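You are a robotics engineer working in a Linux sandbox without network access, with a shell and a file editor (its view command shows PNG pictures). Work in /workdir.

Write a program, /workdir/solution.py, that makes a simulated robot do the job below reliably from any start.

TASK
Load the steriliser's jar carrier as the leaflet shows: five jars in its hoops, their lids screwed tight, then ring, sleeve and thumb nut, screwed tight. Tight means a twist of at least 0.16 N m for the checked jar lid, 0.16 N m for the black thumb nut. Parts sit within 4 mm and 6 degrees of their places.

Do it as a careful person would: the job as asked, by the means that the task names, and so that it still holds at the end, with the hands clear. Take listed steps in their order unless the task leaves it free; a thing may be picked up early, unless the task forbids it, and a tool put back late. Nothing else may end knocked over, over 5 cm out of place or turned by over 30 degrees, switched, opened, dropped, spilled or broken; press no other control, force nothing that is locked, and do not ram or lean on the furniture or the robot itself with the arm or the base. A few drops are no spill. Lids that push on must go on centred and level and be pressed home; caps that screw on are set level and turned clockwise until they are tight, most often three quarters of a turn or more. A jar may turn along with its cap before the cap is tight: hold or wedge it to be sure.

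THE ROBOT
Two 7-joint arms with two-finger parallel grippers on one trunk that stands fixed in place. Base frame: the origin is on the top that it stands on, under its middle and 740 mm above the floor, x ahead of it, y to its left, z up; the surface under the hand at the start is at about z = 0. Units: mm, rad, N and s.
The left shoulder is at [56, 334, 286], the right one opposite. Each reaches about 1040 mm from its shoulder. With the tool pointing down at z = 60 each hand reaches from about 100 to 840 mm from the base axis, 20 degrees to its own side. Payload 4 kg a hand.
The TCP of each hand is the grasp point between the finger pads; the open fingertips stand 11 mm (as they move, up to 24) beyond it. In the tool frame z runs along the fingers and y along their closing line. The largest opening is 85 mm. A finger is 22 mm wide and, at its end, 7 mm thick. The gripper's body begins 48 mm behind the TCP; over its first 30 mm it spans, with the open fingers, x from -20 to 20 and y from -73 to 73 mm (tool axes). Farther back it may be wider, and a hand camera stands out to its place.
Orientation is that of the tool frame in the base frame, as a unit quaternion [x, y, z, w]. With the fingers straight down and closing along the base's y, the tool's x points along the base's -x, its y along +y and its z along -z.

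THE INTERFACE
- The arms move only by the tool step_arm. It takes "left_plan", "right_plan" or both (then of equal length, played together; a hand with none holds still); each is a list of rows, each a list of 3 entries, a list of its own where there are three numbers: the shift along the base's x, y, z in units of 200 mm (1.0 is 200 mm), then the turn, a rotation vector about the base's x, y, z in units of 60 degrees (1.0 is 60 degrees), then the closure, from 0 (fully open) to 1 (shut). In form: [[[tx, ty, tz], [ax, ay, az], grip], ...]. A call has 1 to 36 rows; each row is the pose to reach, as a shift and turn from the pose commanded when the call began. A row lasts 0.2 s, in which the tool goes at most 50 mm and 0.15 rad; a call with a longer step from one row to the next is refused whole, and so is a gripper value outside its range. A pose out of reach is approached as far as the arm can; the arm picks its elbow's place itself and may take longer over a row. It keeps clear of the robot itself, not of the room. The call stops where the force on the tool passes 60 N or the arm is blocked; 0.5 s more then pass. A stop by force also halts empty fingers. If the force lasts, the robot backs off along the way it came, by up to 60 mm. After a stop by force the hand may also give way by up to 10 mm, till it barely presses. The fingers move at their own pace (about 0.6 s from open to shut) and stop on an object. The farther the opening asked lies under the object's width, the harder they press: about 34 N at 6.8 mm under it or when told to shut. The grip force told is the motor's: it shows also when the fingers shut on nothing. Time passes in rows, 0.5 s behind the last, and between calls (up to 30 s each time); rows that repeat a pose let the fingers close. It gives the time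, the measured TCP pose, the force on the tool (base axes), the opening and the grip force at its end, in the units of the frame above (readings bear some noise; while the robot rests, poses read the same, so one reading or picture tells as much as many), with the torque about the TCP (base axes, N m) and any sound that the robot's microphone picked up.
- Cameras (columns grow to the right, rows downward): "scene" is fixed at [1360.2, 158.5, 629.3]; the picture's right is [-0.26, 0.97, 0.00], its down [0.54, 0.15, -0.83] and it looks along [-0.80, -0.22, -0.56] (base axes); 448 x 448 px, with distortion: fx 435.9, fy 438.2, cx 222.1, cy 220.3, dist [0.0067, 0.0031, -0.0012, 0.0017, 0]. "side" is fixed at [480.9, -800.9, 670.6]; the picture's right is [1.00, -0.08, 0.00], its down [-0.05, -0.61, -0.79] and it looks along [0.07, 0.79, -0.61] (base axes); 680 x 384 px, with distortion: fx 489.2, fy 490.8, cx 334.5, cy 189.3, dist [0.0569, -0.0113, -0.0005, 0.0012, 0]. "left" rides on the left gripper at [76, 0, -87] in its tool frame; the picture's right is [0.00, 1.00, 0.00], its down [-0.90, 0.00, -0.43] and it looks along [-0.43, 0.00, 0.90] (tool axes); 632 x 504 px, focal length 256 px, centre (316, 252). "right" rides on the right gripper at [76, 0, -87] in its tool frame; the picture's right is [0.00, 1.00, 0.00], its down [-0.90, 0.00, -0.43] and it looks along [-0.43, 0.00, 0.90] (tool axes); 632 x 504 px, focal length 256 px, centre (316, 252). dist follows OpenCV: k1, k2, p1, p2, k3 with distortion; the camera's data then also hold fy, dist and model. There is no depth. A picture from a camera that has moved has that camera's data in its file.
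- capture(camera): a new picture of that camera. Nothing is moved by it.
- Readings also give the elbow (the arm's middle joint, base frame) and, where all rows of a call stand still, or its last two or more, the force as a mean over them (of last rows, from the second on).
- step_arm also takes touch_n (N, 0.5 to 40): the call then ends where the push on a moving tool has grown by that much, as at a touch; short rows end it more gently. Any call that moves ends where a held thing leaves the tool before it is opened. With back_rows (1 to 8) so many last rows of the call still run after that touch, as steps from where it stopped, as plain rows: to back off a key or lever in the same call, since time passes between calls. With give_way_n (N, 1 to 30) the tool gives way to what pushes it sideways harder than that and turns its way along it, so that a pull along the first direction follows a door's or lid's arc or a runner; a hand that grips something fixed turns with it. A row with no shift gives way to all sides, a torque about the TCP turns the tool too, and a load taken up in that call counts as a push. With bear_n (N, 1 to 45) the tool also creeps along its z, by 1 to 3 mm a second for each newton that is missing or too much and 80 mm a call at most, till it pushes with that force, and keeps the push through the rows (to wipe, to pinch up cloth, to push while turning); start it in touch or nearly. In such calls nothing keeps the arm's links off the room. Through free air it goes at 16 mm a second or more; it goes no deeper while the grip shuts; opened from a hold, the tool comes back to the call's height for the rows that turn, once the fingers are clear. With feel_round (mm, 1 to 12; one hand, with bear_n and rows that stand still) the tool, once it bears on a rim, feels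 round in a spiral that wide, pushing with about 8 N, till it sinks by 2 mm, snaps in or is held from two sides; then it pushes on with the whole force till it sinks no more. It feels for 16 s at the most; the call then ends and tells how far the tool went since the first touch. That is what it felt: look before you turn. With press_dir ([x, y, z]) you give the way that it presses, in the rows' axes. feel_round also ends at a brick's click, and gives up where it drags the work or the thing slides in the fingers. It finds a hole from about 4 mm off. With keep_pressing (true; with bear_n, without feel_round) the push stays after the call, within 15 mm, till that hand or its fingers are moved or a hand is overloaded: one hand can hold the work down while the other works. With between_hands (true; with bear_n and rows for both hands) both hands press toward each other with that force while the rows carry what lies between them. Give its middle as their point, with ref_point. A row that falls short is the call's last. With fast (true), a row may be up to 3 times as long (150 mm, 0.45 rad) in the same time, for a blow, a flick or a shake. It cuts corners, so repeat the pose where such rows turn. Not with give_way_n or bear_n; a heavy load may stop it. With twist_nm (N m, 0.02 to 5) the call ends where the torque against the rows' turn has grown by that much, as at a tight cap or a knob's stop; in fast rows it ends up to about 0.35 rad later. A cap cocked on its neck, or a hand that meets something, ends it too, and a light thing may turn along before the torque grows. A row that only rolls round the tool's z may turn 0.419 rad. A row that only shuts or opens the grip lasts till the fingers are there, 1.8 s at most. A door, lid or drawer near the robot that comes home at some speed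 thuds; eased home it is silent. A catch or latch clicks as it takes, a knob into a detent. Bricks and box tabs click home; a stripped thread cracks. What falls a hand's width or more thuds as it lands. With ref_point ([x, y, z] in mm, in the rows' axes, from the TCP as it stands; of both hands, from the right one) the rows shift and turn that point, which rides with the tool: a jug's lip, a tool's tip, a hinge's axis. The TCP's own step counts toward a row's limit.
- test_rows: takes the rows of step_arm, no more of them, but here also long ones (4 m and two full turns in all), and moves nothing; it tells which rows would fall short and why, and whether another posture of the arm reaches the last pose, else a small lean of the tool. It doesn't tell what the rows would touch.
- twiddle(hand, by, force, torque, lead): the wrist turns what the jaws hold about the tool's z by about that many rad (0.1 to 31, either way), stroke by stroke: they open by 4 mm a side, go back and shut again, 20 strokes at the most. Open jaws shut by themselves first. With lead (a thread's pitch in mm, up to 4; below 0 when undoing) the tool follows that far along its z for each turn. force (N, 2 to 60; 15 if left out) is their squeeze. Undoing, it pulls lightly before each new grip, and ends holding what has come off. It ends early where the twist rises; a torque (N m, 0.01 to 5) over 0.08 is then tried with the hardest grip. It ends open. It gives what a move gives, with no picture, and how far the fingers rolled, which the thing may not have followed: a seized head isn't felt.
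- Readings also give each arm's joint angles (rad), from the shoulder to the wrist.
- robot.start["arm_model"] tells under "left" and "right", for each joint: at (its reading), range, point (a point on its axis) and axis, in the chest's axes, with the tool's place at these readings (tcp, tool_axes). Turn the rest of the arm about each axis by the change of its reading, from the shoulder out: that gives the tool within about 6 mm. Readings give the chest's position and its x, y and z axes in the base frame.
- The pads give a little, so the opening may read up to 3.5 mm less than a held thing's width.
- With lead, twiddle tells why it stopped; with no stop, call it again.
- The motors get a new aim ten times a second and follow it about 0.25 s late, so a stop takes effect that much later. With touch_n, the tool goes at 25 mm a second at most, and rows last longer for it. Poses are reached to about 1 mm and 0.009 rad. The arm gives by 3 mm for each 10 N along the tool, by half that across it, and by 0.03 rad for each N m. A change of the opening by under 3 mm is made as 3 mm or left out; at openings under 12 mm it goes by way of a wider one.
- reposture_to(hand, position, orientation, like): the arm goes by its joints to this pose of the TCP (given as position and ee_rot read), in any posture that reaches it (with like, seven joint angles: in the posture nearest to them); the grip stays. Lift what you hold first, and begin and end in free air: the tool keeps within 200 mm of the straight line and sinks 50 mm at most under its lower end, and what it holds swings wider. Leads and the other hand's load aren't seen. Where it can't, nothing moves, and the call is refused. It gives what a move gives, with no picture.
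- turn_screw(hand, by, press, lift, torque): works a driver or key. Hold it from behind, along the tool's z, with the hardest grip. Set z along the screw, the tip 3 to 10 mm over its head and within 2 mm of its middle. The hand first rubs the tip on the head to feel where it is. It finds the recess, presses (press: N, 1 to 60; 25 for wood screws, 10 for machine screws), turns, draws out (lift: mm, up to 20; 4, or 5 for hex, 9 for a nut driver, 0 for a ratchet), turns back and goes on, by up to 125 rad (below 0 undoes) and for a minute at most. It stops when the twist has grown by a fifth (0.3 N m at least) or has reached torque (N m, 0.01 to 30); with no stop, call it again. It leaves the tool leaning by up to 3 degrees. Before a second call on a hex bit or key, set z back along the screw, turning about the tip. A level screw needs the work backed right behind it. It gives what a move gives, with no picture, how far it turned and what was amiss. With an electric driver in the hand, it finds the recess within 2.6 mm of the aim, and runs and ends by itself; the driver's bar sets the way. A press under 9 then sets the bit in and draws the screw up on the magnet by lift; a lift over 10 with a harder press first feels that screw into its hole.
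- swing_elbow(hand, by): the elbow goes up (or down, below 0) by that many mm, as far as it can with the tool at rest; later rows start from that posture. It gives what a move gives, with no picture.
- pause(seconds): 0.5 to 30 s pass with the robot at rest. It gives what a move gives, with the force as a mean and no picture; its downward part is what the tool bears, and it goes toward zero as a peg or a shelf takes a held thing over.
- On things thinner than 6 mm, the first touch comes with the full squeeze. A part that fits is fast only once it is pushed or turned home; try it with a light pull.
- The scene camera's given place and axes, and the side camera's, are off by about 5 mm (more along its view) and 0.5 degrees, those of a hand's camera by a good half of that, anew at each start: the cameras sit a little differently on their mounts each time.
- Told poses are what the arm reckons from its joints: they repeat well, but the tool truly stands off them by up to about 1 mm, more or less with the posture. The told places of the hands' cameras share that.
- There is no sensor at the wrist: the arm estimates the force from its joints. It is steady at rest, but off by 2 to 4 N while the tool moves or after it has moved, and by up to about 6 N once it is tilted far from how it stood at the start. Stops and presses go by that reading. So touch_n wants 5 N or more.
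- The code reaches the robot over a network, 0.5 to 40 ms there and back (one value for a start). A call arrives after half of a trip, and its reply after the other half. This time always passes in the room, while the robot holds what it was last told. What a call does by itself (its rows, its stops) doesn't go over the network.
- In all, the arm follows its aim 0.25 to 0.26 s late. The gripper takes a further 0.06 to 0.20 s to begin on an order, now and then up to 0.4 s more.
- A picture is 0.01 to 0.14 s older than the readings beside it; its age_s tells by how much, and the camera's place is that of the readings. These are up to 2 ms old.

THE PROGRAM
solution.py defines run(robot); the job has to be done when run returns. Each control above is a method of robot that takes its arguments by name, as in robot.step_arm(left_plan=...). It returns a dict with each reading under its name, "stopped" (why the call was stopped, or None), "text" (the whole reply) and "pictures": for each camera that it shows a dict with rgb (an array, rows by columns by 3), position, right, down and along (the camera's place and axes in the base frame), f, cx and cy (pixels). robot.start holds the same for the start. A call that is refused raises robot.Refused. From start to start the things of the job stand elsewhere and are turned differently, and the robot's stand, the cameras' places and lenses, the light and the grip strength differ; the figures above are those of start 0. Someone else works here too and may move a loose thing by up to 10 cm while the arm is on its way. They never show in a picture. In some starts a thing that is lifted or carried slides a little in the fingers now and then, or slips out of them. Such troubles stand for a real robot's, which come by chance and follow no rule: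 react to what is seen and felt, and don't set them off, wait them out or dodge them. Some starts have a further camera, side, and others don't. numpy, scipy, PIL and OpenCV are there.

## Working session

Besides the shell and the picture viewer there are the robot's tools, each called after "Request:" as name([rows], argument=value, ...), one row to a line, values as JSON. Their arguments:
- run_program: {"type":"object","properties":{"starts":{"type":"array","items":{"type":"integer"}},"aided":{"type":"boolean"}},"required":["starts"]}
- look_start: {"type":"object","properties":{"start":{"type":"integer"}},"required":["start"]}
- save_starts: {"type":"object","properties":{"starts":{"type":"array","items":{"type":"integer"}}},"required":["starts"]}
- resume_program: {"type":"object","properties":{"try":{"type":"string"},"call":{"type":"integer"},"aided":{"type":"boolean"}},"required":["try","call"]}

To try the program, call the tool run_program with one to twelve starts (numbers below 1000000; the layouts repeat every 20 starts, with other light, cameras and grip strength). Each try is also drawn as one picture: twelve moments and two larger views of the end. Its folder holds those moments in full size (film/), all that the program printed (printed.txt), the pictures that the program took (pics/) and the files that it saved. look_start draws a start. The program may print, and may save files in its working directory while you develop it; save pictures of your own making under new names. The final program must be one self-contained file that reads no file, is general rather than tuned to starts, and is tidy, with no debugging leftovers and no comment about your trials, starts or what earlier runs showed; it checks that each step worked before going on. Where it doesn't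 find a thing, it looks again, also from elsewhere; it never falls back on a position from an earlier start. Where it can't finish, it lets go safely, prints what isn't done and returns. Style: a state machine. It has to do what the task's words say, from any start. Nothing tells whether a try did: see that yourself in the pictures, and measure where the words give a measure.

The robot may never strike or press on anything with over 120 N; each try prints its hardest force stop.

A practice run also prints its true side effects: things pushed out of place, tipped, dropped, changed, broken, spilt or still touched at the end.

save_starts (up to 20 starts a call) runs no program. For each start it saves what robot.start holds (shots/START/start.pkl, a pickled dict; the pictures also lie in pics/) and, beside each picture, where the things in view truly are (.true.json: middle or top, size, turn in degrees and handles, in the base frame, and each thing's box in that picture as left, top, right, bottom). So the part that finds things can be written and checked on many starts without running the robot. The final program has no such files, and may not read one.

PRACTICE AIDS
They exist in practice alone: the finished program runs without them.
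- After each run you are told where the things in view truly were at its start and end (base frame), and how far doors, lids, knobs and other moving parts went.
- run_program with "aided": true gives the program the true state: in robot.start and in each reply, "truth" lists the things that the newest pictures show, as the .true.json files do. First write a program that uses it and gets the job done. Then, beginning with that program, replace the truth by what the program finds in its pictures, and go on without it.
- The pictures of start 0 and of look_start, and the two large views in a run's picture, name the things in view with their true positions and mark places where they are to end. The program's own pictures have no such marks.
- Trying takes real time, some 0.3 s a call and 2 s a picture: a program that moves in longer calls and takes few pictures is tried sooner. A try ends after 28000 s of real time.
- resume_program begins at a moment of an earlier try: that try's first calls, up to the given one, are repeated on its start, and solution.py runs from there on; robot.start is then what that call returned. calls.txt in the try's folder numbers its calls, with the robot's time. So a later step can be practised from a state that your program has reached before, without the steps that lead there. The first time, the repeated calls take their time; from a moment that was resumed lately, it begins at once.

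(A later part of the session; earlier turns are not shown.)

```bash
cd /workdir && cat src/e_plan.py
```

```text
# ---------------------------------------------------------------- planning how a part is taken and carried

# Height of the grip above the part's foot, how far the fingertips pass that, and the opening on the way in.
GRIPS = {"jar": (46, 8, 75), "lid": (6, 4, 66), "ring": (18, 4, 45), "sleeve": (26, 4, 40), "nut": (9, 4, 50),
         "post": (12, 4, 20)}
STROKE = 1.2
CLEARANCE, CARRIER_SHIFT = 7.0, 40.0
RAISES = 17, 70, 240
TOPPLING_AXIS, TOPPLING_HEIGHT = vec(0.87, 0, 0.5), 40.0
# How steeply the hand that holds a jar comes down and how far the hand on its lid leans away, the handiest first.
SLANTS = np.radians([(14, 0), (20, 0), (25, 0), (30, 0), (30, 10), (35, 10), (35, 0), (35, 20), (40, 10), (40, 20),
                     (40, 0), (45, 20), (45, 10), (50, 20), (50, 10)])
CLAMP_OPENING, CLAMP_RETREAT = 63.0, 100.0


def grasp_pose(world, thing, R):
    """The tool's pose, with these axes, in which the pads lie on the thing; None where there is no room."""
    level, overlap, opening = GRIPS[thing.kind]
    axis = thing.sense * thing.axis
    lean = -float(R[:, 0] @ axis)
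    corner = np.clip(25 * lean, -7, 7) if thing.flat else 0
    if not thing.flat:
        level += (thing.height / 2 - level) * abs(lean)
    p = thing.centre + (level - thing.height / 2) * axis - R @ (corner, 0, fingertip(thing.grip_width) - overlap)
    skip = [thing] + [t for t in world.fitted() if gap(t.centre, thing.centre) < t.radius]
    for lift in np.arange(0, 3.1, 0.5):
        pose = p + lift * (axis if thing.flat else UP), R
        if min(room(world, [pose], opening)[0], room(world, [pose], thing.grip_width, skip)[0]) > 1.4:
            return pose
    return None


def room(world, poses, opening, skip=()):
    """The gripper's distance from the nearest thing in each pose."""
    hand = hand_spheres(opening)
    points = np.array([p + hand[:, :3] @ R.T for p, R in poses])
    return (world.distance(points, skip) - hand[:, 3]).min(1)


def looking_poses(pose, side):
    """Two poses on the way to a grasp from which the thing is measured."""
    p, R = pose
    return [(p - 110 * R[:, 2] + 45 * side * R[:, 1], R), (p - 55 * R[:, 2], R)]


def turned(pose, angle, about):
    """A tool pose turned about the vertical through a place."""
    return about + rot(angle * UP) @ (pose[0] - about), rot(angle * UP) @ pose[1]


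def thinned(poses, shift=28.0, turn=0.14):
    """Evenly paced poses along the same path, which start and end slowly."""
    dense = [p for a, b in zip(poses, poses[1:]) for p in between(a, b, steps_between(a, b, shift / 7, turn / 7))]
    kept = [poses[0]]
    for i, (pose, after) in enumerate(zip(dense, dense[1:])):
        ease = min(1, 0.35 + min(i, len(dense) - i) / 20)
        if steps_between(kept[-1], after, shift * ease, turn) > 1:
            kept.append(pose)
    return kept[1:] + [poses[-1]]


class Carry:
    """The ways of taking a held thing to a goal, just above what lies between, so that a slip does no harm."""

    def __init__(self, hand, load, goal, clearance=CLEARANCE):
        self.hand, self.world, self.load, self.goal, self.clearance = hand, hand.world, load, goal, clearance
        self.reach = math.hypot(load.radius, load.height / 2) if load.lying else load.radius
        self.way = None

    def endings(self, start, held):
        """Turns about the vertical, the best first, each with the poses that set the thing down."""
        goal, kind, thing = self.goal, self.goal.kind, held.moved(start[1], start[0])
        aside = thing.axis if goal.lying else np.cross(thing.axis, np.cross(thing.axis, start[1][:, 2]))
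        righting = swing(thing.axis, math.cos(goal.tilt) * UP + math.sin(goal.tilt) * unit(at_height(aside, 0)))
        if goal.lying:
            turns = wrap(bearing(goal.axis) - bearing(thing.axis)) + np.pi * np.arange(-1, 2)
        elif kind == "ring" and goal.fitted:
            turns = (goal.spin - thing.spin) % FIFTH + FIFTH * np.arange(-4, 4)
        else:
            turns = np.radians(np.arange(-240, 241, 15))
        skip = [self.load, "floor"] + [t for t in self.world.fitted() if kind == "lid" and t.slot == goal.slot]
        skip += ["carrier"] * (goal.fitted and ENTRIES[kind] == POST_TOP)
        options = []
        for turn in turns:
            R = rot(turn * UP) @ righting @ start[1]
            poses = [(goal.centre - R @ held.centre, R)]
            if goal.fitted and kind in SCREWED_DOWN:
                poses += [turned(poses[0], angle, goal.centre) for angle in (-STROKE / 2, -STROKE)]
            poses.append((poses[-1][0] - RETREAT * R[:, 2], poses[-1][1]))
            free = room(self.world, poses, goal.grip_width + 10, skip).min()
            if free > 2 and room(self.world, poses[:1], goal.grip_width, [self.load] + skip[2:])[0] > -1:
                options.append((0.4 * abs(turn) + 0.4 * max(12 - free, 0), turn, righting, poses))
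        return [option[1:] for option in sorted(options, key=lambda option: option[0])]

    def path(self, start, held, turn, righting):
        """Poses from the start to just above the goal, and by how much the hand's size made them higher."""
        world, shell = self.world, held.shell()
        if self.way is None:
            self.way = world.low_way(start[0] + start[1] @ held.centre, self.goal.centre,
                                     max(self.reach, held.grip_width / 2 + 14) + 6, [self.load],
                                     self.hand.chain.shoulder)
        along = np.r_[0, np.linalg.norm(np.diff(self.way, axis=0), axis=1).cumsum()]
        share = np.linspace(0, 1, int(max(along[-1] / 10, (abs(turn) + norm(rotvec(righting))) / 0.07)) + 2)
        axes = [rot(turn * k * UP) @ rot(rotvec(righting) * k) @ start[1] for k in np.clip(share * 1.15, 0, 1)]
        places = np.column_stack([np.interp(share * along[-1], along, w) for w in (*self.way.T, 0 * along)])
        ground = world.relief(places, self.reach + 6, [self.load])
        ground += np.where(ground > BOARD_TOP, 5, 0)
        places -= [R @ held.centre for R in axes]
        lowest = places[:, 2] = ground + self.clearance - [(shell @ R[2]).min() for R in axes]
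        for _ in range(30):
            tight = room(world, list(zip(places, axes)), held.grip_width, [self.load]) < 4
            if not tight.any():
                break
            places[tight, 2] += 8
        raised = (places[:, 2] - lowest).max()
        apart = np.abs(share[:, None] - share) * max(along[-1], 40)
        places[:, 2] = (places[:, 2] - 2.5 * np.maximum(apart - 10, 0)).max(1)
        lifted = at_height(start[0], places[0, 2]), start[1]
        return thinned([start, lifted]) + thinned([lifted, *zip(places, axes)]), raised

    def options(self, start, held, most_raised, count):
        """Paths that end within the arm's reach, each with the poses that follow it."""
        for turn, righting, ending in self.endings(start, held):
            if self.hand.posture_for(ending)[0] is None:
                continue
            path, raised = self.path(start, held, turn, righting)
            if raised <= most_raised:
                yield path, ending
            count -= 1
            if not count:
                return

    def posture(self, grasp, side, most_raised):
        """The posture at the first look from which the whole transfer can be made, or None."""
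        for path, ending in self.options(grasp, self.load.held_from(grasp), most_raised, 4):
            posture = self.hand.posture_for(looking_poses(grasp, side) + [grasp] + path[1::2] + ending)[0]
            if posture is not None:
                return posture
        return None

    def onward(self, start, held):
        """The lowest path from a start pose that the arm can follow from its present posture, or None."""
        hand = self.hand
        for most_raised in RAISES:
            for path, ending in self.options(start, held, most_raised, 12):
                if len(hand.follow(hand.joints[None], [hand.aim, start] + path[1::2] + ending, 0)[0]):
                    return path
        return None


class Transfer:
    """One part's way from where it is to a goal: its slot in the carrier, or a free place on the board."""

    def __init__(self, hand, thing, goal, pose, side, posture):
        self.hand, self.thing, self.goal, self.pose, self.side, self.posture = hand, thing, goal, pose, side, posture


class Clamp:
    """How two hands share a closed jar: one holds it from the side, just above its hoop, the other turns the lid.

    The fingers of both lie in the same two planes, so each takes the jar with the edge of its pads alone,
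    and the steeper the holder comes down, the less the other may turn to either side.
    """

    def __init__(self, holder, way, slant, rolls):
        self.holder, self.turner, self.way, (self.rise, lean) = holder, holder.other, heading(way), slant
        self.axes = tool(way + np.pi, np.pi / 2 - self.rise) @ rot(rolls[0] * UP), tool(way, lean) @ rot(rolls[1] * UP)
        self.sweep = min(0.3, (0.215 + 0.18 * lean) / self.rise - 0.2)
        self.side = self.postures = None

    def crossing(self, lid):
        """How far the holder's wrist is on the other arm's side of the robot."""
        return -self.holding(lid, self.holder.chain.hand + 100)[0][1] * np.sign(self.holder.chain.shoulder[1])

    def holding(self, lid, back=0.0):
        R = self.axes[0]
        corner = at_height(lid.centre, HOOP_TOP + 2.5) + (22 * math.sin(self.rise) - 5) * self.way
        return corner + 11 * np.sign(R[2, 0]) * R[:, 0] - (fingertip(2 * SIZES["jar"][0]) + back) * R[:, 2], R

    def turning(self, lid, angle=0.0, back=0.0):
        R = self.axes[1]
        tips = at_height(lid.centre, SCREWED_DOWN["lid"] + 4) - 5.5 * np.sign(R[:, 0] @ self.way) * R[:, 0]
        return turned((tips - (fingertip(lid.grip_width) + back) * R[:, 2], R), angle, lid.centre)

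    def twist(self, lid):
        """The twist between lid and jar, as the mean of what the two arms feel."""
        return (self.turner.twist_about(lid.centre) - self.holder.twist_about(lid.centre)) / 2

    def cost(self, lid):
        """Finds the postures from which both arms come in, and tells how awkward that is."""
        world, hands = self.holder.world, (self.holder, self.turner)
        skip = [lid, world.in_slot("jar", lid.slot)]
        held = [self.holding(lid, back) for back in np.linspace(RETREAT, 0, 3)]
        turns = [self.turning(lid, 0, back) for back in np.linspace(CLAMP_RETREAT, 25, 4)]
        turns += [self.turning(lid, angle) for angle in (self.sweep, 0, -self.sweep)]
        if room(world, held, CLAMP_OPENING, skip).min() < 1.5:
            return math.inf
        self.side = max((1, -1), key=lambda side: room(world, looking_poses(turns[-2], side), CLAMP_OPENING).min())
        turns = looking_poses(turns[-2], self.side) + turns
        body = hand_spheres(CLAMP_OPENING)
        body = body[body[:, 3] > 0]
        bodies = [(p + body[:, :3] @ R.T, body[:, 3]) for p, R in (held[-1], turns[-1], turns[-2], turns[-3])]
        free = min(room(world, held, CLAMP_OPENING, skip + ["carrier"]).min(),
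                   room(world, turns, CLAMP_OPENING, skip).min(), *(apart(*bodies[0], *b) - 4 for b in bodies[1:]))
        if free < 2.5:
            return math.inf
        self.postures, costs = zip(*(hand.posture_for(poses, hand.parked)
                                     for hand, poses in zip(hands, (held, turns[:2] + turns[-3:]))))
        if sum(costs) == math.inf or self.turner.link_room(self.postures[1][None], self.postures[0])[0] < 8:
            return math.inf
        arms = [hand.spheres(hand.chain.refine(q, *pose, 20)[0], CLAMP_OPENING)
                for hand, q, pose in zip(hands, self.postures, (held[-1], turns[-2]))]
        if min(apart(a[2][0], a[3], b[i][0], b[i + 1]) for a, b in (arms, arms[::-1]) for i in (0, 2)) < 30:
            return math.inf
        return sum(costs) + 1.5 * max(8 - free, 0)


def apart(centres, radii, other_centres, other_radii):
    """The least distance between two sets of spheres."""
    return (np.linalg.norm(centres[:, None] - other_centres, axis=-1) - radii[:, None] - other_radii).min()


class Planner:
    """Chooses hand, grasp and path. What cannot be fitted straight from above is first stood on the board."""

    def __init__(self, rig):
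        self.rig, self.world = rig, rig.world
        self.random, self.variety = np.random.default_rng(0), 0.0
        self.effort = 0

    def vary(self):
        """Lets chance have more say in the choices, so that what did not work is not merely repeated."""
        self.variety = min(self.variety + 1, 4)

    def plan(self, things):
        """The transfer to be made next with one of these things, or None; awkward ones are tried last."""
        on_the_jars = [thing for thing in things if thing.centre[2] > SEATS["lid"]]
        things = sorted(on_the_jars or things, key=lambda thing: gap(thing.centre, self.world.carrier.centre))
        for self.effort in range(len(RAISES)):
            for planner in self.fitting, self.standing, self.laying:
                for thing in things:
                    transfer = planner(thing)
                    if not transfer and thing.look == "lying sleeve":
                        thing.axis = -thing.axis
                        transfer = planner(thing)
                    if transfer:
                        return transfer
        return None

    def clamp(self, lid):
        """The handiest way of holding a jar while its lid is turned, or None."""
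        ways = bearing(lid.centre - self.world.carrier.centre) + np.radians(np.arange(-50, 51, 5))
        for crossed, slant in itertools.product((False, True), SLANTS):
            clamps = [Clamp(hand, way, slant, rolls) for hand in self.rig.hands for way in ways
                      for rolls in itertools.product((0, np.pi), repeat=2)]
            clamps = [clamp for clamp in clamps if (clamp.crossing(lid) > 110) == crossed]
            costs = [clamp.cost(lid) + self.variety * self.random.random() for clamp in clamps]
            if min(costs, default=math.inf) < math.inf:
                return clamps[int(np.argmin(costs))]
        return None

    def roomier_place(self, lid):
        """A free place for the carrier, close by, at which the hands could get at this lid and its jar, or None."""
        world, present = self.world, self.world.carrier
        for turn in np.radians([0, 45, -45, 90, -90, 135, -135, 180]):
            place = present.centre + CARRIER_SHIFT * heading(world.leaflet.yaw - np.pi / 2 + turn)
            crowded = any(gap(place, t.centre) < PLATE_RADIUS + t.radius + 8 for t in world.things if not t.fitted)
            if world.within_board(place) > 90 and not crowded:
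                world.move_carrier(Flat(*place[:2], present.yaw))
                clamp = self.clamp(lid)
                world.move_carrier(present)
                if clamp is not None:
                    return place
        return None

    def hands_for(self, thing):
        """The hands that may take a thing, the nearer first."""
        near, far = sorted(self.rig.hands, key=lambda hand: gap(hand.chain.shoulder, thing.centre))
        farther = gap(far.chain.shoulder, thing.centre) - gap(near.chain.shoulder, thing.centre)
        return [near, far] if farther < 230 or self.effort else [near]

    def fitting(self, thing):
        if thing.tilt > 0.07:
            return None
        goals = [self.world.seat(thing.kind, slot) for slot in self.world.free_slots(thing.kind)]
        first = self.world.leaflet.centre if thing.kind == "jar" else self.hands_for(thing)[0].chain.shoulder
        return self.transfer(thing, [0], sorted(goals, key=lambda goal: gap(goal.centre, first)), None)

    def standing(self, thing):
        """A thing that lies on its top is swung round as far as the hand can go, and falls the rest of the way."""
        if thing.overturned:
            goals = [Thing(thing.kind, spot + UP * TOPPLING_HEIGHT, TOPPLING_AXIS) for spot in self.spots(thing)]
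            return self.transfer(thing, [65, 60, 55], goals, None)
        goals = [Thing(thing.kind, spot + UP * thing.height / 2) for spot in self.spots(thing)
                 if thing.tilt > 0.07 or gap(spot, thing.centre) > 30]
        leans = [45, 60, 72][:2 + self.effort] if thing.lying else [0, 15, 30, 45, 60]
        return self.transfer(thing, leans, goals, self.fitting)

    def laying(self, thing):
        """A thing that cannot be stood up where it is is first laid somewhere handier."""
        if thing.overturned:
            goals = [Thing(thing.kind, spot + UP * thing.height / 2, -UP) for spot in self.spots(thing)]
            return self.transfer(thing, [0, 15, 30, 45], goals, self.standing)
        if not thing.lying:
            return None
        shoulder = self.hands_for(thing)[0].chain.shoulder
        goals = [Thing(thing.kind, spot + UP * thing.radius, way * np.cross(UP, spot - shoulder))
                 for spot in self.spots(thing) for way in (1, -1)]
        return self.transfer(thing, [90, 105, 120, 135] + [75, 60, 45] * thing.leaning, goals, self.standing)

    def leads_on(self, thing, goal, planner):
        """Whether the next transfer could be planned with the thing at this goal."""
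        present = Thing(thing.kind, thing.centre, thing.axis, thing.spin)
        thing.adopt(goal)
        try:
            return planner(thing) is not None
        finally:
            thing.adopt(present)

    def spots(self, thing):
        """Free places on the board: the handiest for one arm, then the handiest for both."""
        world = self.world
        local = np.stack(np.meshgrid(*(np.arange(-h, h, 10.0) for h in BOARD_HALF), [BOARD_TOP]), -1).reshape(-1, 3)
        places, inside = world.board.to_base(local), -box_distance(local[:, :2], BOARD_HALF)
        size = thing.height / 2 + 10 if thing.lying else thing.radius
        free = np.min([world.distance(places + UP * z, [thing, "floor"]) for z in (5, 40)], axis=0) - size
        cost = (np.linalg.norm(places - thing.centre, axis=1) + 5 * np.maximum(55 - free, 0)
                + 5 * np.maximum(size + 40 - inside, 0) + 2 * np.maximum(130 - world.leaflet_distance(places), 0))
        cost[(free < 14) | (inside < size + 8)] = np.inf
        reaches = [np.linalg.norm(places[:, :2] - hand.chain.shoulder[:2], axis=1) for hand in self.rig.hands]
        strain = [4 * np.maximum(np.maximum(400 - reach, reach - 640), 0) for reach in reaches]
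        return [*peaks(places, -cost - np.minimum(*strain), 70, 3), *peaks(places, -cost - np.maximum(*strain), 70, 3)]

    def grasps(self, hand, thing, lean):
        """Grasps of the thing that the hand can reach, the best first."""
        axis = thing.sense * thing.axis
        if angle_between(axis, UP) < 0.07:
            yaws = np.radians(np.arange(0, 360, 15))
        else:
            yaws = bearing(axis) + np.radians([0, 180, 15, -15, 165, 195] + [35, -35, 145, 215] * thing.flat)
        found, opening = [], GRIPS[thing.kind][2]
        for yaw, pitch in itertools.product(yaws, {lean, -lean}):
            R = swing(UP, axis) @ tool(yaw, math.radians(pitch))
            seen_from_above = angle_between(R @ (LENS - 55 * UP), UP) < (0.9 if self.effort < 2 else 1.2)
            pose = grasp_pose(self.world, thing, R) if R[2, 2] < -0.3 and seen_from_above else None
            if pose is None or not len(hand.chain.postures(*pose)):
                continue
            for side in 1, -1:
                poses = looking_poses(pose, side)
                cost = hand.posture_for(poses + [pose])[1] if room(self.world, poses, opening).min() > 8 else math.inf
                if cost < math.inf:
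                    free = room(self.world, [pose], opening, [thing, "floor"])[0]
                    cost += self.variety * self.random.random()
                    found.append((cost + 0.4 * max(14 - free, 0) + 6 * abs(R[2, 1]), pose, side))
                    break
        return [grasp[1:] for grasp in sorted(found, key=lambda grasp: grasp[0])]

    def transfer(self, thing, leans, goals, next_planner):
        """The first workable transfer, with the least lean of the hand against the thing's axis."""
        hands, dead_ends = self.hands_for(thing), []
        carries = [Carry(hand, thing, goal) for hand in hands for goal in goals]
        for lean in leans:
            for hand in hands:
                grasps = self.grasps(hand, thing, lean)
                for carry in (carry for carry in carries if carry.hand is hand and carry.goal not in dead_ends):
                    for pose, side in grasps[:3] + grasps[3::4]:
                        posture = carry.posture(pose, side, RAISES[self.effort])
                        if posture is None:
                            continue
                        if next_planner is None or self.leads_on(thing, carry.goal, next_planner):
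                            return Transfer(hand, thing, carry.goal, pose, side, posture)
                        dead_ends.append(carry.goal)
                        break
        return None
```

```bash
cd /workdir && sed -n 1,280p src/f_job.py
```

```text
# ---------------------------------------------------------------- the job, as a state machine

# Places over the table from which each hand's camera looks round: x, y, and its heading and pitch in degrees.
LOOKOUTS = {"right": [(430, -330, 180, 8), (590, -260, 40, 10), (470, -90, 100, 0)],
            "left": [(430, 260, 170, 8), (620, 260, -40, 12), (560, 90, -90, 0)]}
LOOKOUT_HEIGHT, INSPECTION_HEIGHT = 320.0, 215.0
# How far above its seat a part may seem to stop and yet be in its place: at once, and after it was eased in.
LEEWAY = {"jar": (13, 13), "lid": (1.3, 4), "ring": (13, 13), "sleeve": (13, 13), "nut": (4.5, 6)}
LID_TWIST, SURE_LID_TWIST, MOST_LID_TWIST, NUT_TWIST = 0.18, 0.3, 0.5, 0.25
MOST_TROUBLES, MOST_SEARCHES, MOST_TRANSFERS = 30, 4, 70


class Job:
    """Each state is a method that does one step, checks it and returns the next state."""

    def __init__(self, robot):
        self.world = World()
        self.rig = Rig(robot, self.world)
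        self.planner = Planner(self.rig)
        self.hand = self.rig.hands[1]
        self.inspector = self.transfer = self.gripped = self.clamp = self.thing = self.doubt = None
        self.calibrated = self.shifted = False
        self.troubles = self.searches = self.transfers = 0
        self.random = np.random.default_rng(0)

    def run(self):
        state = self.start
        while state is not None:
            try:
                state = state()
            except Exception as trouble:
                print("%s: %s" % (state.__name__, trouble))
                self.troubles += 1
                self.planner.vary()
                state = self.recover if self.troubles < MOST_TROUBLES else self.leave

    # ------------------------------------------------------------ moves that several states share

    def use(self, hand):
        """Has the other arm get out of this hand's way; if it is hemmed in, this one makes room for it first."""
        try:
            hand.other.park()
        except Trouble:
            hand.park()
            hand.other.park()
        self.hand = hand

    def views_of(self, place, height):
        """Two pictures of a place from above, taken side by side."""
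        hand, options = self.hand, []
        self.use(hand)
        out = np.cross(at_height(place, 0) - at_height(hand.chain.shoulder, 0), UP)
        for pitch in 0, 0.3, -0.4, 0.6, 0.85:
            for yaw in np.radians(np.arange(0, 360, 20)):
                R = rot(unit(out) * pitch) @ tool(yaw)
                middle = at_height(place, 0) + R[:, 2] * height / R[2, 2] - 25 * R[:, 0]
                poses = sorted(((middle + side * R[:, 1], R) for side in (-42, 42)),
                               key=lambda pose: norm(pose[0] - hand.pose[0]))
                if room(self.world, poses, hand.opening).min() > 12:
                    options.append((hand.posture_for(poses)[1] + self.planner.variety * self.random.random(), poses))
            cost, poses = min(options, key=lambda option: option[0], default=(math.inf, None))
            if cost < math.inf:
                hand.go(poses)
                first = hand.look()
                hand.line(*poses[1])
                return [first, hand.look()]
        raise Trouble("the %s hand cannot get a view of (%.0f, %.0f)" % (hand.side, *place[:2]))

    def hover_over(self, thing, sweep):
        """Brings an empty hand above a fitted part; gives the height at which it can grip that and turn it by sweep."""
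        (level, overlap, _), opening = GRIPS[thing.kind], thing.grip_width + 12
        top, low = thing.top[2] + fingertip(opening) + 12, thing.foot[2] + level - overlap + fingertip(thing.grip_width)
        skip = [t for t in self.world.fitted() if t.slot == thing.slot and gap(t.centre, thing.centre) < 10]
        skip += ["carrier"] * (ENTRIES[thing.kind] == POST_TOP)
        options = []
        for hand in self.hand, self.hand.other:
            for yaw in np.radians(np.arange(0, 360, 10)):
                poses = [(at_height(thing.centre, z), tool(yaw + turn))
                         for z, turn in ((top, 0), (low, 0), (low, sweep / 2), (low, sweep))]
                free = room(self.world, poses, opening, skip).min()
                if free > 2:
                    options.append((hand.posture_for(poses)[1] + 0.4 * max(12 - free, 0), poses))
            cost, poses = min(options, key=lambda option: option[0], default=(math.inf, None))
            if cost < math.inf:
                self.use(hand)
                hand.set_opening(opening)
                hand.go(poses)
                return low
        raise Trouble("no hand can reach the fitted %s" % thing.kind)

    def take_hold(self, thing, sweep):
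        """Grips a fitted part from above so that it can be turned by sweep."""
        low = self.hover_over(thing, sweep)
        self.hand.reach((at_height(thing.centre, low), self.hand.aim[1]))
        self.hand.grip(thing)

    def is_cocked(self, lid, sweep):
        """Looks from close by whether a lid lies askew on its jar; if so, it counts as loose again."""
        self.hover_over(lid, sweep)
        found, value = measure_fitted(self.world, lid, [self.hand.look()], AXES[:2] * 0.15)
        if value < 0.4:
            self.world.things.remove(lid)
            raise Trouble("a lid is no longer where it was")
        if found.tilt > 0.14:
            lid.adopt(found)
            lid.slot = None
            self.hand.let_go()
        return not lid.fitted

    def is_down(self, thing, opening, allowed):
        """Feels with the fingertips whether the top of a screwed part is as low as it should be."""
        hand, down = self.hand, SCREWED_DOWN[thing.kind] + thing.height + fingertip(opening)
        above = at_height(thing.centre, down + SEATS[thing.kind] - SCREWED_DOWN[thing.kind] + 7)
        hand.line(above, twist_nm=2)
        hand.set_opening(opening)
        hand.line(at_height(above, down - 6), pace=3, touch_n=6)
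        height = hand.pose[0][2] - down
        hand.line(above, twist_nm=2)
        if height < -1.3:
            raise Trouble("the fingertips do not find the %s" % thing.kind)
        return height < allowed

    # ------------------------------------------------------------ finding things

    def start(self):
        for hand in self.rig.hands:
            hand.line(at_height(hand.pose[0], max(hand.pose[0][2], LOOKOUT_HEIGHT)))
        return self.survey

    def survey(self):
        """Looks over the whole table with both hands' cameras and finds everything anew."""
        world, views = self.world, []
        if self.doubt is not None:
            views += self.views_of(self.doubt, INSPECTION_HEIGHT + 25)
        for hand in self.hand, self.hand.other:
            self.use(hand)
            for x, y, yaw, pitch in LOOKOUTS[hand.side]:
                shift = self.random.uniform(-1, 1, 3) * min(self.searches + self.troubles, 2)
                pose = (vec(x + 30 * shift[0], y + 30 * shift[1], LOOKOUT_HEIGHT),
                        tool(math.radians(yaw + 15 * shift[2]), math.radians(pitch)))
                if hand.posture_for([pose])[0] is not None:
                    hand.go([pose])
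                    views.append(hand.look())
        locate_carrier(world, views)
        if self.calibrated:
            views += self.look_into_carrier()
        else:
            self.calibrate(views)
        find_parts(world, views)
        self.doubt = None
        self.searches += 1
        return self.choose

    def calibrate(self, views):
        """Corrects both cameras' mounts on the carrier's plate, and finds the board and the leaflet."""
        world = self.world
        own = {hand: [view for view in views if view.mount is hand.mount] for hand in self.rig.hands}
        find_furniture(world, views)
        for hand in self.hand, self.hand.other:
            self.use(hand)
            out = bearing(world.carrier.centre - hand.chain.shoulder)
            for turn, back in (60, 20), (180, -10), (300, 50):
                yaw = out + math.radians(turn)
                pose = at_height(world.carrier.centre - back * heading(yaw), INSPECTION_HEIGHT), tool(yaw)
                if room(world, [pose], hand.opening)[0] > 12 and hand.posture_for([pose])[0] is not None:
                    hand.go([pose])
                    own[hand].append(hand.look())
            track_carrier(world, own[hand][-2:])
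            world.move_carrier(calibrate(own[hand], world.carrier))
        find_furniture(world, views)
        self.calibrated = True

    def look_into_carrier(self):
        """Measures the carrier and all that is in it with the working hand's camera."""
        self.inspector = None
        views = self.views_of(self.world.carrier.centre, INSPECTION_HEIGHT)
        track_carrier(self.world, views)
        read_carrier(self.world, views)
        self.inspector = self.hand
        return views

    def inspect(self):
        self.look_into_carrier()
        return self.choose

    # ------------------------------------------------------------ what comes next

    def choose(self):
        world = self.world
        for thing in world.fitted():
            self.thing, step = thing, None
            if thing.kind == "lid" and not thing.screwed:
                step = self.screw_lid
            elif thing.kind == "lid" and not thing.tight and not world.free_slots("lid"):
                step = self.hold_jar
            elif thing.kind == "ring" and abs(world.ring_turn(thing)) > 0.045 and not world.of("sleeve", True):
                step = self.turn_ring
            elif thing.kind == "nut" and not thing.tight:
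                step = self.screw_nut
            if step is not None:
                return step if self.inspector else self.inspect
        kind = next((kind for kind in COUNTS if world.free_slots(kind)), None)
        if kind is None:
            return self.leave if self.inspector else self.inspect
        if len(world.things) < sum(COUNTS.values()) and self.searches < 2:
            return self.survey
        self.transfer = self.planner.plan(world.of(kind, False))
        if self.transfer is None:
            return self.survey if self.searches < MOST_SEARCHES else self.leave
        self.use(self.transfer.hand)
        if self.transfer.goal.fitted and self.inspector is not self.hand:
            return self.inspect
        self.transfers += 1
        return self.fetch if self.transfers < MOST_TRANSFERS else self.leave

    # ------------------------------------------------------------ taking, carrying and setting down

    def fetch(self):
        """Looks at the part from close by, and takes it."""
        world, hand, transfer = self.world, self.hand, self.transfer
        thing = self.thing = transfer.thing
        others, views = [t for t in world.things if t is not thing], []
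        hand.set_opening(GRIPS[thing.kind][2])
        hand.travel(transfer.posture)
        for pose in looking_poses(transfer.pose, transfer.side):
            if views:
                hand.line(*pose)
            views.append(hand.look())
            found = search_parts(world, thing.kind, views, 1, others, thing)
            if not found or not all(plain_in(view, found[0], others) for view in views):
                world.things.remove(thing)
                raise Trouble("the %s is no longer where it was" % thing.kind)
        found = found[0]
        if found.look == "lying sleeve" and found.axis @ thing.axis < 0:
            found.axis = -found.axis
        R = swing(thing.axis, found.axis) @ transfer.pose[1]
        as_planned = angle_between(thing.axis, found.axis) < (0.07 if transfer.goal.fitted else 0.5)
        thing.adopt(found)
        pose = grasp_pose(world, thing, R) if as_planned else None
        if pose is None or Carry(hand, thing, transfer.goal).onward(pose, thing.held_from(pose)) is None:
            self.planner.vary()
            return self.choose
        hand.line(pose[0] - 26 * R[:, 2], R)
        hand.reach(pose)
        hand.grip(thing)
        hand.take(thing)
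        self.gripped = hand.held, hand.look() if transfer.goal.fitted else None
        return self.carry

    def carry(self):
        goal = self.transfer.goal
        self.carry_to(goal)
        return self.insert if goal.fitted else self.topple if goal.leaning else self.set_down

    def carry_to(self, goal, clearance=CLEARANCE):
        hand = self.hand
        path = Carry(hand, hand.load, goal, clearance).onward(hand.aim, hand.held)
        if path is None:
            raise Trouble("there is no way to carry the %s" % goal.kind)
        hand.trace(path)

    def check_load(self, view):
        """Measures how the part lies in the fingers now."""
        hand = self.hand
        hand.held, value = measure_held(*self.gripped, view)
        carried = hand.carried
        if value < 0.1 or not hand.grips(carried):
            raise Trouble("the %s is not seen in the fingers" % carried.kind)
        if carried.kind == "ring":
            carried.spin = spokes_turn(carried, [(view, view.clear)])
            hand.held = carried.held_from(hand.pose)
        return carried

    def carrier_is_there(self, view):
        """Whether the carrier still stands under the held part; if it is seen to have moved, it is found anew."""
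        world, hand, before = self.world, self.hand, self.world.carrier
        if carrier_shows(world, [view], [hand.carried]):
            return True
```

```bash
cd /workdir && sed -n 280,540p src/f_job.py
```

```text
            return True
        hand.line(hand.aim[0] + UP * 60)
        views = [hand.look()]
        locate_carrier(world, views, [hand.carried])
        track_carrier(world, views, [hand.carried])
        if gap(world.carrier.centre, before.centre) > 3 or abs(world.carrier.yaw - before.yaw) > 0.04:
            return False
        world.move_carrier(before)
        return True

    def ease_in(self, goal, z):
        """Gets the held part off a rim by a light push, or else by feeling round; tells whether it is down at last."""
        hand, (at_once, at_last) = self.hand, LEEWAY[goal.kind]
        for means in {"dwell": 7}, {"dwell": 2, "feel_round": 4}:
            if hand.pose[0][2] > z + at_once:
                hand.push(**means)
            if hand.pose[0][2] > z + at_once:
                hand.lower(z - 9)
        if goal.kind == "lid":
            hand.held = measure_held(*self.gripped, hand.look())[0]
        return hand.carried.tilt < 0.1 and -7 < hand.carried.foot[2] - goal.foot[2] < at_last

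    def set_down(self):
        """Lowers the part until the table or the board bears it, and lets go."""
        hand, thing = self.hand, self.hand.load
        drop = hand.carried.shell()[:, 2].min() - self.world.floor(hand.carried.centre)
        hand.lower(hand.aim[0][2] - drop - 18)
        carried = hand.carried
        thing.adopt(carried if carried.lying else carried.levelled(self.world.floor(carried.centre)))
        hand.let_go()
        return self.choose

    def topple(self):
        """Lets a part that is nearly turned over fall on its foot, and has it looked for anew."""
        self.world.things.remove(self.hand.load)
        self.doubt, self.searches = self.hand.carried.centre, 1
        self.hand.let_go()
        return self.survey

    def insert(self):
        """Sets the part in its hoop, on its jar or on the post."""
        hand, thing, goal, view = self.hand, self.hand.load, self.transfer.goal, self.hand.look()
        carried = self.check_load(view)
        if not self.carrier_is_there(view):
            self.transfer.goal = self.world.seat(thing.kind, goal.slot)
            return self.carry
        if carried.tilt > 0.12 or thing.kind in SCREWED_DOWN and hand.held is not self.gripped[0]:
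            raise Trouble("the %s has shifted in the fingers" % thing.kind)
        R = swing(carried.axis, UP) @ hand.pose[1]
        if thing.kind == "ring":
            R = rot(-self.world.ring_turn(carried) * UP) @ R
        p = goal.centre - R @ hand.held.centre
        above = at_height(p, max(hand.aim[0][2], p[2] + ENTRIES[thing.kind] + 7 - goal.foot[2]))
        hand.line(above, R)
        hand.lower(p[2] - 9)
        plainly = -3 < hand.pose[0][2] - p[2] < LEEWAY[thing.kind][0]
        if not plainly and not self.ease_in(goal, p[2]):
            hand.line(at_height(hand.aim[0], above[2]), twist_nm=2)
            raise Trouble("the %s does not go down in its place" % thing.kind)
        thing.adopt(goal)
        thing.slot, hand.load, self.searches = goal.slot, None, 1
        if thing.kind in SCREWED_DOWN and plainly:
            return self.screw_lid if thing.kind == "lid" else self.screw_nut
        hand.let_go()
        return self.inspect

    # ------------------------------------------------------------ screwing

    def screw_lid(self):
        """Turns the lid down in strokes, with a light push, until the jar turns along."""
        lid = self.thing
        if not self.hand.grips(lid):
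            if self.is_cocked(lid, -STROKE):
                return self.choose
            self.take_hold(lid, -STROKE)
        hand = self.hand
        yaw, level = bearing(-hand.aim[1][:, 0]), SEATS["lid"] + 2 + fingertip(lid.grip_width)
        for stroke in range(4):
            z = level - min(0.9 * stroke, SEATS["lid"] - SCREWED_DOWN["lid"])
            if stroke or abs(hand.pose[0][2] - z) > 3:
                hand.set_opening(lid.grip_width + 8)
                hand.line(at_height(lid.centre, z), tool(bearing(-hand.aim[1][:, 0])), twist_nm=2)
                hand.line(R=tool(yaw), turn=0.4)
                hand.grip(lid)
            hand.line(at_height(lid.centre, z - 3), twist_nm=2)
            hand.line(at_height(lid.centre, z - 3.9), tool(yaw - STROKE), twist_nm=0.6)
        hand.set_opening(lid.grip_width + 8)
        lid.screwed = self.is_down(lid, 32, 1.7)
        if not lid.screwed:
            return self.back_off
        lid.centre[2] = SCREWED_DOWN["lid"] + lid.height / 2
        return self.inspect

    def back_off(self):
        """Turns a lid or the nut that has not gone down backwards a little, so that its thread can take anew."""
        thing = self.thing
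        if thing.kind == "lid" and self.is_cocked(thing, STROKE):
            return self.choose
        self.take_hold(thing, STROKE)
        self.hand.line(R=rot(STROKE * UP) @ self.hand.aim[1], twist_nm=1)
        self.hand.let_go()
        self.transfers += 4
        return self.inspect if self.transfers < MOST_TRANSFERS else self.leave

    def hold_jar(self):
        """Measures a lid with one hand's camera, and takes hold of its jar from the side with the other hand."""
        lid = self.thing
        clamp = self.clamp = self.planner.clamp(lid)
        if clamp is None:
            return self.shift_carrier
        self.use(clamp.holder)
        for self.hand, posture in zip((clamp.holder, clamp.turner), clamp.postures):
            self.hand.set_opening(CLAMP_OPENING)
            self.hand.travel(posture)
        views = [self.hand.look()]
        self.hand.line(*looking_poses(clamp.turning(lid), clamp.side)[1])
        found, value = measure_fitted(self.world, lid, views + [self.hand.look()])
        if value < 0.35 or gap(found.centre, lid.centre) > 7:
            raise Trouble("a lid is no longer where it was")
        jar = self.world.in_slot("jar", lid.slot)
        lid.centre[:2] = jar.centre[:2] = found.centre[:2]
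        clamp.holder.line(*clamp.holding(lid, RETREAT - 8))
        clamp.holder.reach(clamp.holding(lid))
        clamp.holder.grip(jar)
        return self.tighten_lid

    def shift_carrier(self):
        """Draws the carrier a little by its post, once at most, where there is no room for the hands at a jar."""
        world = self.world
        place = None if self.shifted else self.planner.roomier_place(self.thing)
        if place is None:
            raise Trouble("the hands cannot get at a jar and its lid together")
        self.take_hold(Thing("post", at_height(world.carrier.centre, POST_TOP - SIZES["post"][1] / 2)), 0)
        self.shifted = True
        self.hand.line(at_height(place, self.hand.aim[0][2]), pace=4, twist_nm=2)
        world.move_carrier(Flat(*self.hand.pose[0][:2], world.carrier.yaw))
        self.hand.let_go()
        return self.inspect

    def tighten_lid(self):
        """Turns the lid of the held jar in short strokes, until it has stood firm through several in a row.

        The arms feel a twist only roughly, so a stroke that is barely firm counts for less.
        """
        lid, clamp, firm = self.thing, self.clamp, 0
        holder, turner = clamp.holder, clamp.turner
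        turner.line(*clamp.turning(lid, 0, 22))
        turner.reach(clamp.turning(lid))
        for _ in range(int(1.3 / clamp.sweep) + 4):
            turner.line(*clamp.turning(lid, clamp.sweep), twist_nm=MOST_LID_TWIST)
            turner.grip(lid)
            stroke = [clamp.turning(lid, angle) for angle in np.arange(-clamp.sweep, clamp.sweep, 0.05)[::-1]]
            stopped = turner.trace(stroke, twist_nm=MOST_LID_TWIST)
            loaded = clamp.twist(lid)
            turner.set_opening(CLAMP_OPENING - 3)
            twist = MOST_LID_TWIST if stopped else loaded - clamp.twist(lid)
            firm = firm + min(twist / SURE_LID_TWIST, 1) if twist > LID_TWIST else 0
            if firm >= max(2, 0.29 / clamp.sweep):
                lid.twist = twist
                break
        else:
            lid.screwed = False
            raise Trouble("a lid does not get tight")
        turner.let_go(CLAMP_RETREAT)
        holder.set_opening(CLAMP_OPENING)
        holder.let_go()
        self.use(holder)
        holder.park()
        return self.choose if any(not lid.tight for lid in self.world.of("lid")) else self.inspect

    def turn_ring(self):
        """Turns the ring on the post until its spokes point at the lids."""
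        ring = self.thing
        turn = -self.world.ring_turn(ring)
        self.take_hold(ring, turn)
        self.hand.line(R=rot(turn * UP) @ self.hand.aim[1], turn=0.05, twist_nm=1)
        self.hand.let_go()
        self.transfers += 1
        return self.inspect if self.transfers < MOST_TRANSFERS else self.leave

    def screw_nut(self):
        """Runs the nut down the post until the twist rises, and tries that once more."""
        nut = self.thing
        if not self.hand.grips(nut):
            self.take_hold(nut, -STROKE)
        hand, stops = self.hand, 0
        for _ in range(8):
            reply = self.rig.call("twiddle", hand=hand.side, by=20, lead=1.5, torque=NUT_TWIST, force=15)
            hand.aim, hand.asked = hand.pose, hand.opening
            stops = stops + 1 if "torque asked for" in (reply["stopped"] or "") else 0
            if stops == 2:
                break
        else:
            raise Trouble("the nut does not get tight")
        if not self.is_down(nut, 19, 3):
            return self.back_off
        nut.centre[2], nut.twist = SCREWED_DOWN["nut"] + nut.height / 2, NUT_TWIST
        hand.let_go()
        return self.inspect

    # ------------------------------------------------------------ when something went wrong, and at the end

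    def recover(self):
        """Puts down what the hand still holds, draws back, and has everything looked at again."""
        hand = self.hand
        self.doubt = None if self.world.board is None else hand.pose[0] + 20 * hand.pose[1][:, 2]
        self.draw_back()
        self.searches = min(self.searches, 1)
        return self.survey

    def draw_back(self):
        """Frees both hands and takes them out from between the things."""
        for hand in self.hand, self.hand.other:
            hand.aim = hand.pose
            if hand.still_holds():
                self.put_down()
            if hand.load is not None:
                self.world.things.remove(hand.load)
                hand.load = None
            if room(self.world, [hand.pose], hand.opening)[0] < 25:
                hand.let_go()

    def put_down(self):
        """Sets the held part down where it was taken from, or else on another free place."""
        hand, thing = self.hand, self.hand.load
        spots = self.planner.spots(thing)
        if thing.tilt < 0.07:
            spots.insert(0, thing.foot)
        elif not hand.carried.tilt < 0.3 and self.world.relief(hand.carried.centre, 45, [thing]) <= BOARD_TOP:
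            spots = []
        for spot in spots:
            try:
                self.carry_to(Thing(thing.kind, spot + UP * (thing.height / 2 + 12)), CLEARANCE + 12)
                break
            except Trouble:
                if not hand.still_holds():
                    break
        if hand.still_holds():
            self.set_down()
        self.doubt = hand.pose[0]

    def leave(self):
        """Takes both hands clear, and tells what is not done."""
        try:
            self.draw_back()
            self.use(self.hand.other)
            self.hand.park()
        except Exception as trouble:
            print("leave: %s" % trouble)
        screwed = [t for t in self.world.fitted() if t.kind in SCREWED_DOWN]
        left = ["%d %s not fitted" % (len(self.world.free_slots(kind)), kind)
                for kind in COUNTS if self.world.free_slots(kind)]
        left += ["%s not tight" % t.kind for t in screwed if not t.tight]
        twists = ", ".join("%s %.2f" % (t.kind, t.twist) for t in screwed)
        print("Not done: " + ", ".join(left) if left else "The carrier is loaded. Twists in N m: " + twists)
        return None


def run(robot):
    Job(robot).run()
```

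```bash
cd /workdir && cat dev/lr.py dev/mounts.py dev/surv.py dev/log.py; ls runs/057_start335; tail -30 runs/057_start335/printed.txt; tail -60 runs/057_start335/calls.txt | cut -c1-160
```

```text
import sys,time,pickle
exec(open('/workdir/dev/mounts.py').read().split("if __name__")[0])
Thing.__repr__=lambda self:"%s at (%.1f, %.1f, %.1f), tilted %.0f deg to %.0f" % (self.kind, *self.centre, math.degrees(self.tilt),math.degrees(bearing(self.axis)))
d='057_start335'
try: M,w=pickle.load(open('/tmp/lr.pkl','rb'))
except Exception:
    M,w,_=mounts(d)
    for j in [(542,-84),(469,-185),(421,-124),(468,-61),(542,-161)]:
        slot=min(range(5),key=lambda k:gap(w.hoop(k),vec(*j,0)))
        w.things+=[Thing('jar',(*j,53.4),slot=slot),Thing('lid',(*j,83.05),slot=slot)]
    pickle.dump((M,w),open('/tmp/lr.pkl','wb'))
def V(names):
    return [view('/workdir/runs/%s/pics/%03d_%s.json'%(d,int(n[:-1]),'left' if n[-1]=='l' else 'right'),M['left' if n[-1]=='l' else 'right'],14. if n[-1]=='l' else 63.) for n in names.split()]
SETS=[V('679l 681l 683l 685l 687l 690r 692r 694r 696r 698r'),V('701r 703r 705r 708l 710l 712l 714l 716l'),V('718l 720l 722l 726r 728r 730r 732r 734r')]
if __name__=='__main__':
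  for views in SETS:
    t=time.time(); print('search',search_parts(w,'ring',views,1,w.fitted()),round(time.time()-t,1))
    g=Thing('ring',(502,-3,66),rot(0.7*np.cross(UP,heading(1.6)))@UP)
    print('  from truth',settle(w,g,views,w.fitted()))
# camera mounts of a run without log, from its first pictures
import sys,glob,json,os,numpy as np
from PIL import Image
exec(''.join(open(f).read() for f in sorted(glob.glob('/workdir/src/*.py'))))
def pics(d):
    fs=sorted(glob.glob('/workdir/runs/%s/pics/*.json'%d),key=lambda p:int(os.path.basename(p).split('_')[0]))
    return [f for f in fs if 'true' not in f and int(os.path.basename(f).split('_')[0])>0]
def view(f,mount,opening=85.):
    p=json.load(open(f)); p['rgb']=np.array(Image.open(f[:-5]+'.png').convert('RGB')); return View(p,mount,opening)
def mounts(d,first=0):
    M={'left':np.zeros(6),'right':np.zeros(6)}; w=World()
    V=[(s,view(f,M[s])) for f in pics(d)[first:first+12] for s in M if s in os.path.basename(f)]
    locate_carrier(w,[v for _,v in V[:6]])
    for s in M: w.move_carrier(calibrate([v for t,v in V if t==s],w.carrier))
    find_furniture(w,[v for _,v in V[:6]])
    return M,w,[v for _,v in V]
if __name__=='__main__':
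    M,w,_=mounts(sys.argv[1]); print({k:v.round(5).tolist() for k,v in M.items()})
# pictures just before each re-survey of a run without log
import sys,glob,json,os
for d in sys.argv[1:]:
    fs=sorted(glob.glob('/workdir/runs/%s/pics/*.json'%d),key=lambda p:int(os.path.basename(p).split('_')[0]))
    fs=[f for f in fs if 'true' not in f and int(os.path.basename(f).split('_')[0])>0]
    P=[(os.path.basename(f)[:-5],json.load(open(f))['position']) for f in fs]
    for i in range(6,len(P)):
        if P[i][1][2]>370 and all(P[i-k][1][2]<=370 for k in (1,2,3)):
            print(d,[(n.replace('_right','r').replace('_left','l'),[round(x) for x in p]) for n,p in P[i-6:i]])

import time as _time, os as _os, json as _json, pickle as _pickle, traceback as _tb
np.set_printoptions(precision=2,suppress=True,linewidth=250)
_T0=_time.time(); _TRUTH=[]; _REC=[]; _JOB=[]
KN={'small rillettes jar':'jar','checked jar lid':'lid','clamping ring':'ring','wooden sleeve':'sleeve','black thumb nut':'nut','jar carrier':'carrier','leaflet':'leaflet','jar board':'board'}
Thing.__repr__=lambda self:"%s at (%.1f, %.1f, %.1f), tilted %.0f deg" % (self.kind, *self.centre, math.degrees(self.tilt))
Flat.__repr__=lambda self:"(%.1f, %.1f), turned %.1f deg" % (*self.centre[:2], math.degrees(self.yaw))
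def LOG(*a):
    with open('log.txt','a') as f: print('%5.0f'%(_time.time()-_T0),*a,file=f)
def _f(v): return '['+' '.join('%.1f'%x for x in v)+']'
def _th(t): return dict(kind=t.kind,centre=t.centre.tolist(),axis=t.axis.tolist(),spin=t.spin,slot=t.slot,tight=t.tight,screwed=t.screwed)
def _state():
    j=_JOB[0]; w=j.world; fl=lambda f:None if f is None else (*f.centre[:2].tolist(),f.yaw)
    return dict(things=[_th(t) for t in w.things],carrier=fl(w.carrier),board=fl(w.board),leaflet=fl(w.leaflet),mounts={h.side:h.mount.tolist() for h in j.rig.hands},hand=j.hand.side,
        load=None if j.hand.load not in w.things else w.things.index(j.hand.load),carried=None if j.hand.load is None else _th(j.hand.carried),held=None if j.hand.load is None else _th(j.hand.held),pose=j.hand.pose[0].tolist(),state=getattr(j,'_now',''))
_call=Rig.call
def _logged(self,name,**kw):
    try: r=_call(self,name,**kw)
    except Trouble as e:
        LOG('   REFUSED',name,e); raise
    n=getattr(self.robot,'_n',0)
    h=kw.get('hand') or ('left' if 'left_plan' in kw else 'right' if 'right_plan' in kw else _JOB[0].hand.side if name=='pause' else None)
    if h:
        R=Rotation.from_quat(r[h+'_ee_rot']).as_matrix(); H=self.hands[h=='right']
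        ex=[l.split('; the commanded')[0][:120] for l in r['text'].split('\n') if not l.startswith(('left_','right_','time','chest')) and 'allow' not in l]
        lr=H.link_room(H.joints[None],H.other.joints)[0]
        LOG('   #%d'%n,name[:4],h[0],'t%.0f'%r['time'],_f(r[h+'_position']),'yaw %.0f tilt %.1f'%(np.degrees(bearing(-R[:,0])),np.degrees(angle_between(R[:,2],-UP))),'Fz',r[h+'_wrist_force'][2],'Tz',r[h+'_torque'][2],'w',r[h+'_gripper_width'],r[h+'_gripper_force'],
            ' '.join('%s=%s'%(k,v) for k,v in kw.items() if k not in ('hand','position','like','orientation','left_plan','right_plan')),'LINKROOM %.0f'%lr if lr<3 and getattr(_JOB[0],'_now','') not in('hold_jar','tighten_lid') else '','DQ %.2f'%np.abs(H.joints-kw['like']).max() if 'like' in kw and np.abs(H.joints-kw['like']).max()>.12 else '',
            'TW %.2f %.2f'%(H.twist_about(_JOB[0].thing.centre),H.other.twist_about(_JOB[0].thing.centre)) if getattr(_JOB[0],'_now','')=='tighten_lid' else '','Fxy %s'%_f(r[h+'_wrist_force'][:2]) if norm(r[h+'_wrist_force'][:2])>7 else '',*ex)
    else:
        _TRUTH[:]=[dict(t,k=KN[t['name']]) for t in r.get('truth',[]) if t['name'] in KN]; H=self.hands[kw['camera']=='right']
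        _REC.append(dict(_state(),n=n,cam=kw['camera'],truth=list(_TRUTH),opening=H.opening,R=H.pose[1].tolist())); _json.dump(_REC,open('rec.json','w'),default=float)
        LOG('   #%d'%n,'capture',len(_REC)-1)
    return r
Rig.call=_logged
def _err(t,kind=None):
    c=[o for o in _TRUTH if o['k']==(kind or t.kind)]
    if not c: return ''
    o=min(c,key=lambda o:norm(vec(*o['centre'])-t.centre)); e=t.centre-vec(*o['centre'][:2],np.mean(o['foot_top_z']))
    return 'err%s tilt%d'%(_f(e),o['tilt'])+(' spin%.1f'%((np.degrees(t.spin)-o['yaw']-90+36)%72-36) if kind or t.kind=='ring' else '')
def _wrap(name,show):
    f=globals()[name]
    def g(*a,**k):
        r=f(*a,**k)
        try: s=show(r,*a)
        except Exception as e: s='logerr %r'%e
        if s: LOG(' ',name,s)
        return r
    globals()[name]=g
_wrap('search_parts',lambda r,w,kind,*a:' | '.join('%s v%.2f %s'%(t,getattr(t,'value',0),_err(t) if len(a)>3 else '') for t in r) or 'no '+kind)
def _mh(r,t,*a):
    p,R=_JOB[0].hand.pose; c=r[0].moved(R,p); return '%s v%.2f d%s %s'%(c,r[1],_f(r[0].centre-t.centre),_err(c))
_wrap('measure_held',_mh)
_wrap('stray_lid',lambda r,*a:'%s'%r)
_wrap('measure_fitted',lambda r,w,t,*a:'%s%s z%.1f t%.0f v%.2f d%s %s'%(t.kind,t.slot,r[0].foot[2],np.degrees(r[0].tilt),r[1],_f(r[0].centre-t.centre),_err(r[0])))
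_wrap('match_holes',lambda r,v,g,reach,*a:reach==6 and 's%.1f d%s %.1f %s'%(r[1],_f((r[0].centre-g.centre)[:2]),np.degrees(r[0].yaw-g.yaw),_err(Thing('nut',at_height(r[0].centre,91.5),UP,r[0].yaw),'carrier')))
def _state_wrap(name):
    f=getattr(Job,name)
    def g(self):
        self._now=name; x=''
        if name=='fetch': t=self.transfer; x='%s %s -> %s slot %s lean %.0f'%(t.hand.side,t.thing,t.goal,t.goal.slot,np.degrees(angle_between(t.pose[1][:,2],-t.thing.axis)))
        if name=='tighten_lid': c=self.clamp; x='holder %s rise %.0f lean %.0f sweep %.0f'%(c.holder.side,np.degrees(c.rise),np.degrees(angle_between(c.axes[1][:,2],-UP)),np.degrees(c.sweep))
        LOG('STATE',name,x)
        if name=='choose': _pickle.dump(_state(),open('state_%d.pkl'%getattr(self.rig.robot,'_n',0),'wb'))
        try: return f(self)
        except Exception as e: LOG('TROUBLE',name,e,'' if isinstance(e,Trouble) else 'CRASH '+_tb.format_exc()); raise
    g.__name__=name; setattr(Job,name,g)
for _n in 'survey inspect choose fetch carry set_down topple insert screw_lid back_off hold_jar shift_carrier tighten_lid turn_ring screw_nut recover leave'.split(): _state_wrap(_n)
_isd=Job.is_down
def _is_down(self,thing,opening,allowed):
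    r=_isd(self,thing,opening,allowed); LOG('  is_down',thing.kind,r); return r
Job.is_down=_is_down
def run(robot):
    j=Job(robot); _JOB.append(j)
    if 'RESUME' in globals(): RESUME(j)
    try: j.run()
    except Exception: LOG('CRASH',_tb.format_exc()); print('CRASH',_tb.format_exc()[-200:])
    finally: LOG('END troubles',j.troubles)
calls.txt
film
film.png
pics
printed.txt
solution.py
fetch: the jar is no longer where it was
carry: the left hand did not get where it was sent (stopped in row 11 (left hand): the held thing left the tool; the commanded pose is now the measured one)
Not done: 1 ring not fitted, 1 sleeve not fitted, 1 nut not fitted
625 1079.0 s step_arm
626 1079.0 s capture
627 1081.8 s step_arm
628 1082.9 s step_arm
629 1084.9 s reposture_to
630 1084.9 s capture
631 1086.0 s step_arm
632 1086.1 s capture
633 1093.1 s reposture_to
634 1093.1 s capture
635 1100.7 s reposture_to
636 1100.7 s capture
637 1102.7 s reposture_to
638 1102.7 s capture
639 1105.9 s reposture_to
640 1112.4 s reposture_to
641 1112.4 s capture
642 1120.0 s reposture_to
643 1120.1 s capture
644 1121.9 s reposture_to
645 1121.9 s capture
646 1126.8 s reposture_to
647 1126.8 s capture
648 1127.8 s step_arm
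649 1127.8 s capture
650 1142.2 s reposture_to
651 1142.3 s capture
652 1151.2 s reposture_to
653 1151.2 s capture
654 1155.2 s reposture_to
655 1155.2 s capture
656 1158.7 s reposture_to
657 1164.8 s reposture_to
658 1164.9 s capture
659 1171.2 s reposture_to
660 1171.2 s capture
661 1173.2 s reposture_to
662 1173.2 s capture
663 1177.7 s reposture_to
664 1177.8 s capture
665 1179.0 s step_arm
666 1179.0 s capture
667 1190.0 s reposture_to
668 1190.0 s capture
669 1197.8 s reposture_to
670 1197.8 s capture
671 1201.1 s reposture_to
672 1201.1 s capture
673 1204.4 s reposture_to
674 1209.2 s reposture_to
675 1209.3 s capture
676 1214.8 s reposture_to
677 1214.8 s capture
678 1216.5 s reposture_to
679 1216.6 s capture
680 1221.0 s reposture_to
681 1221.0 s capture
682 1221.9 s step_arm
683 1222.0 s capture
684 1229.9 s reposture_to
```

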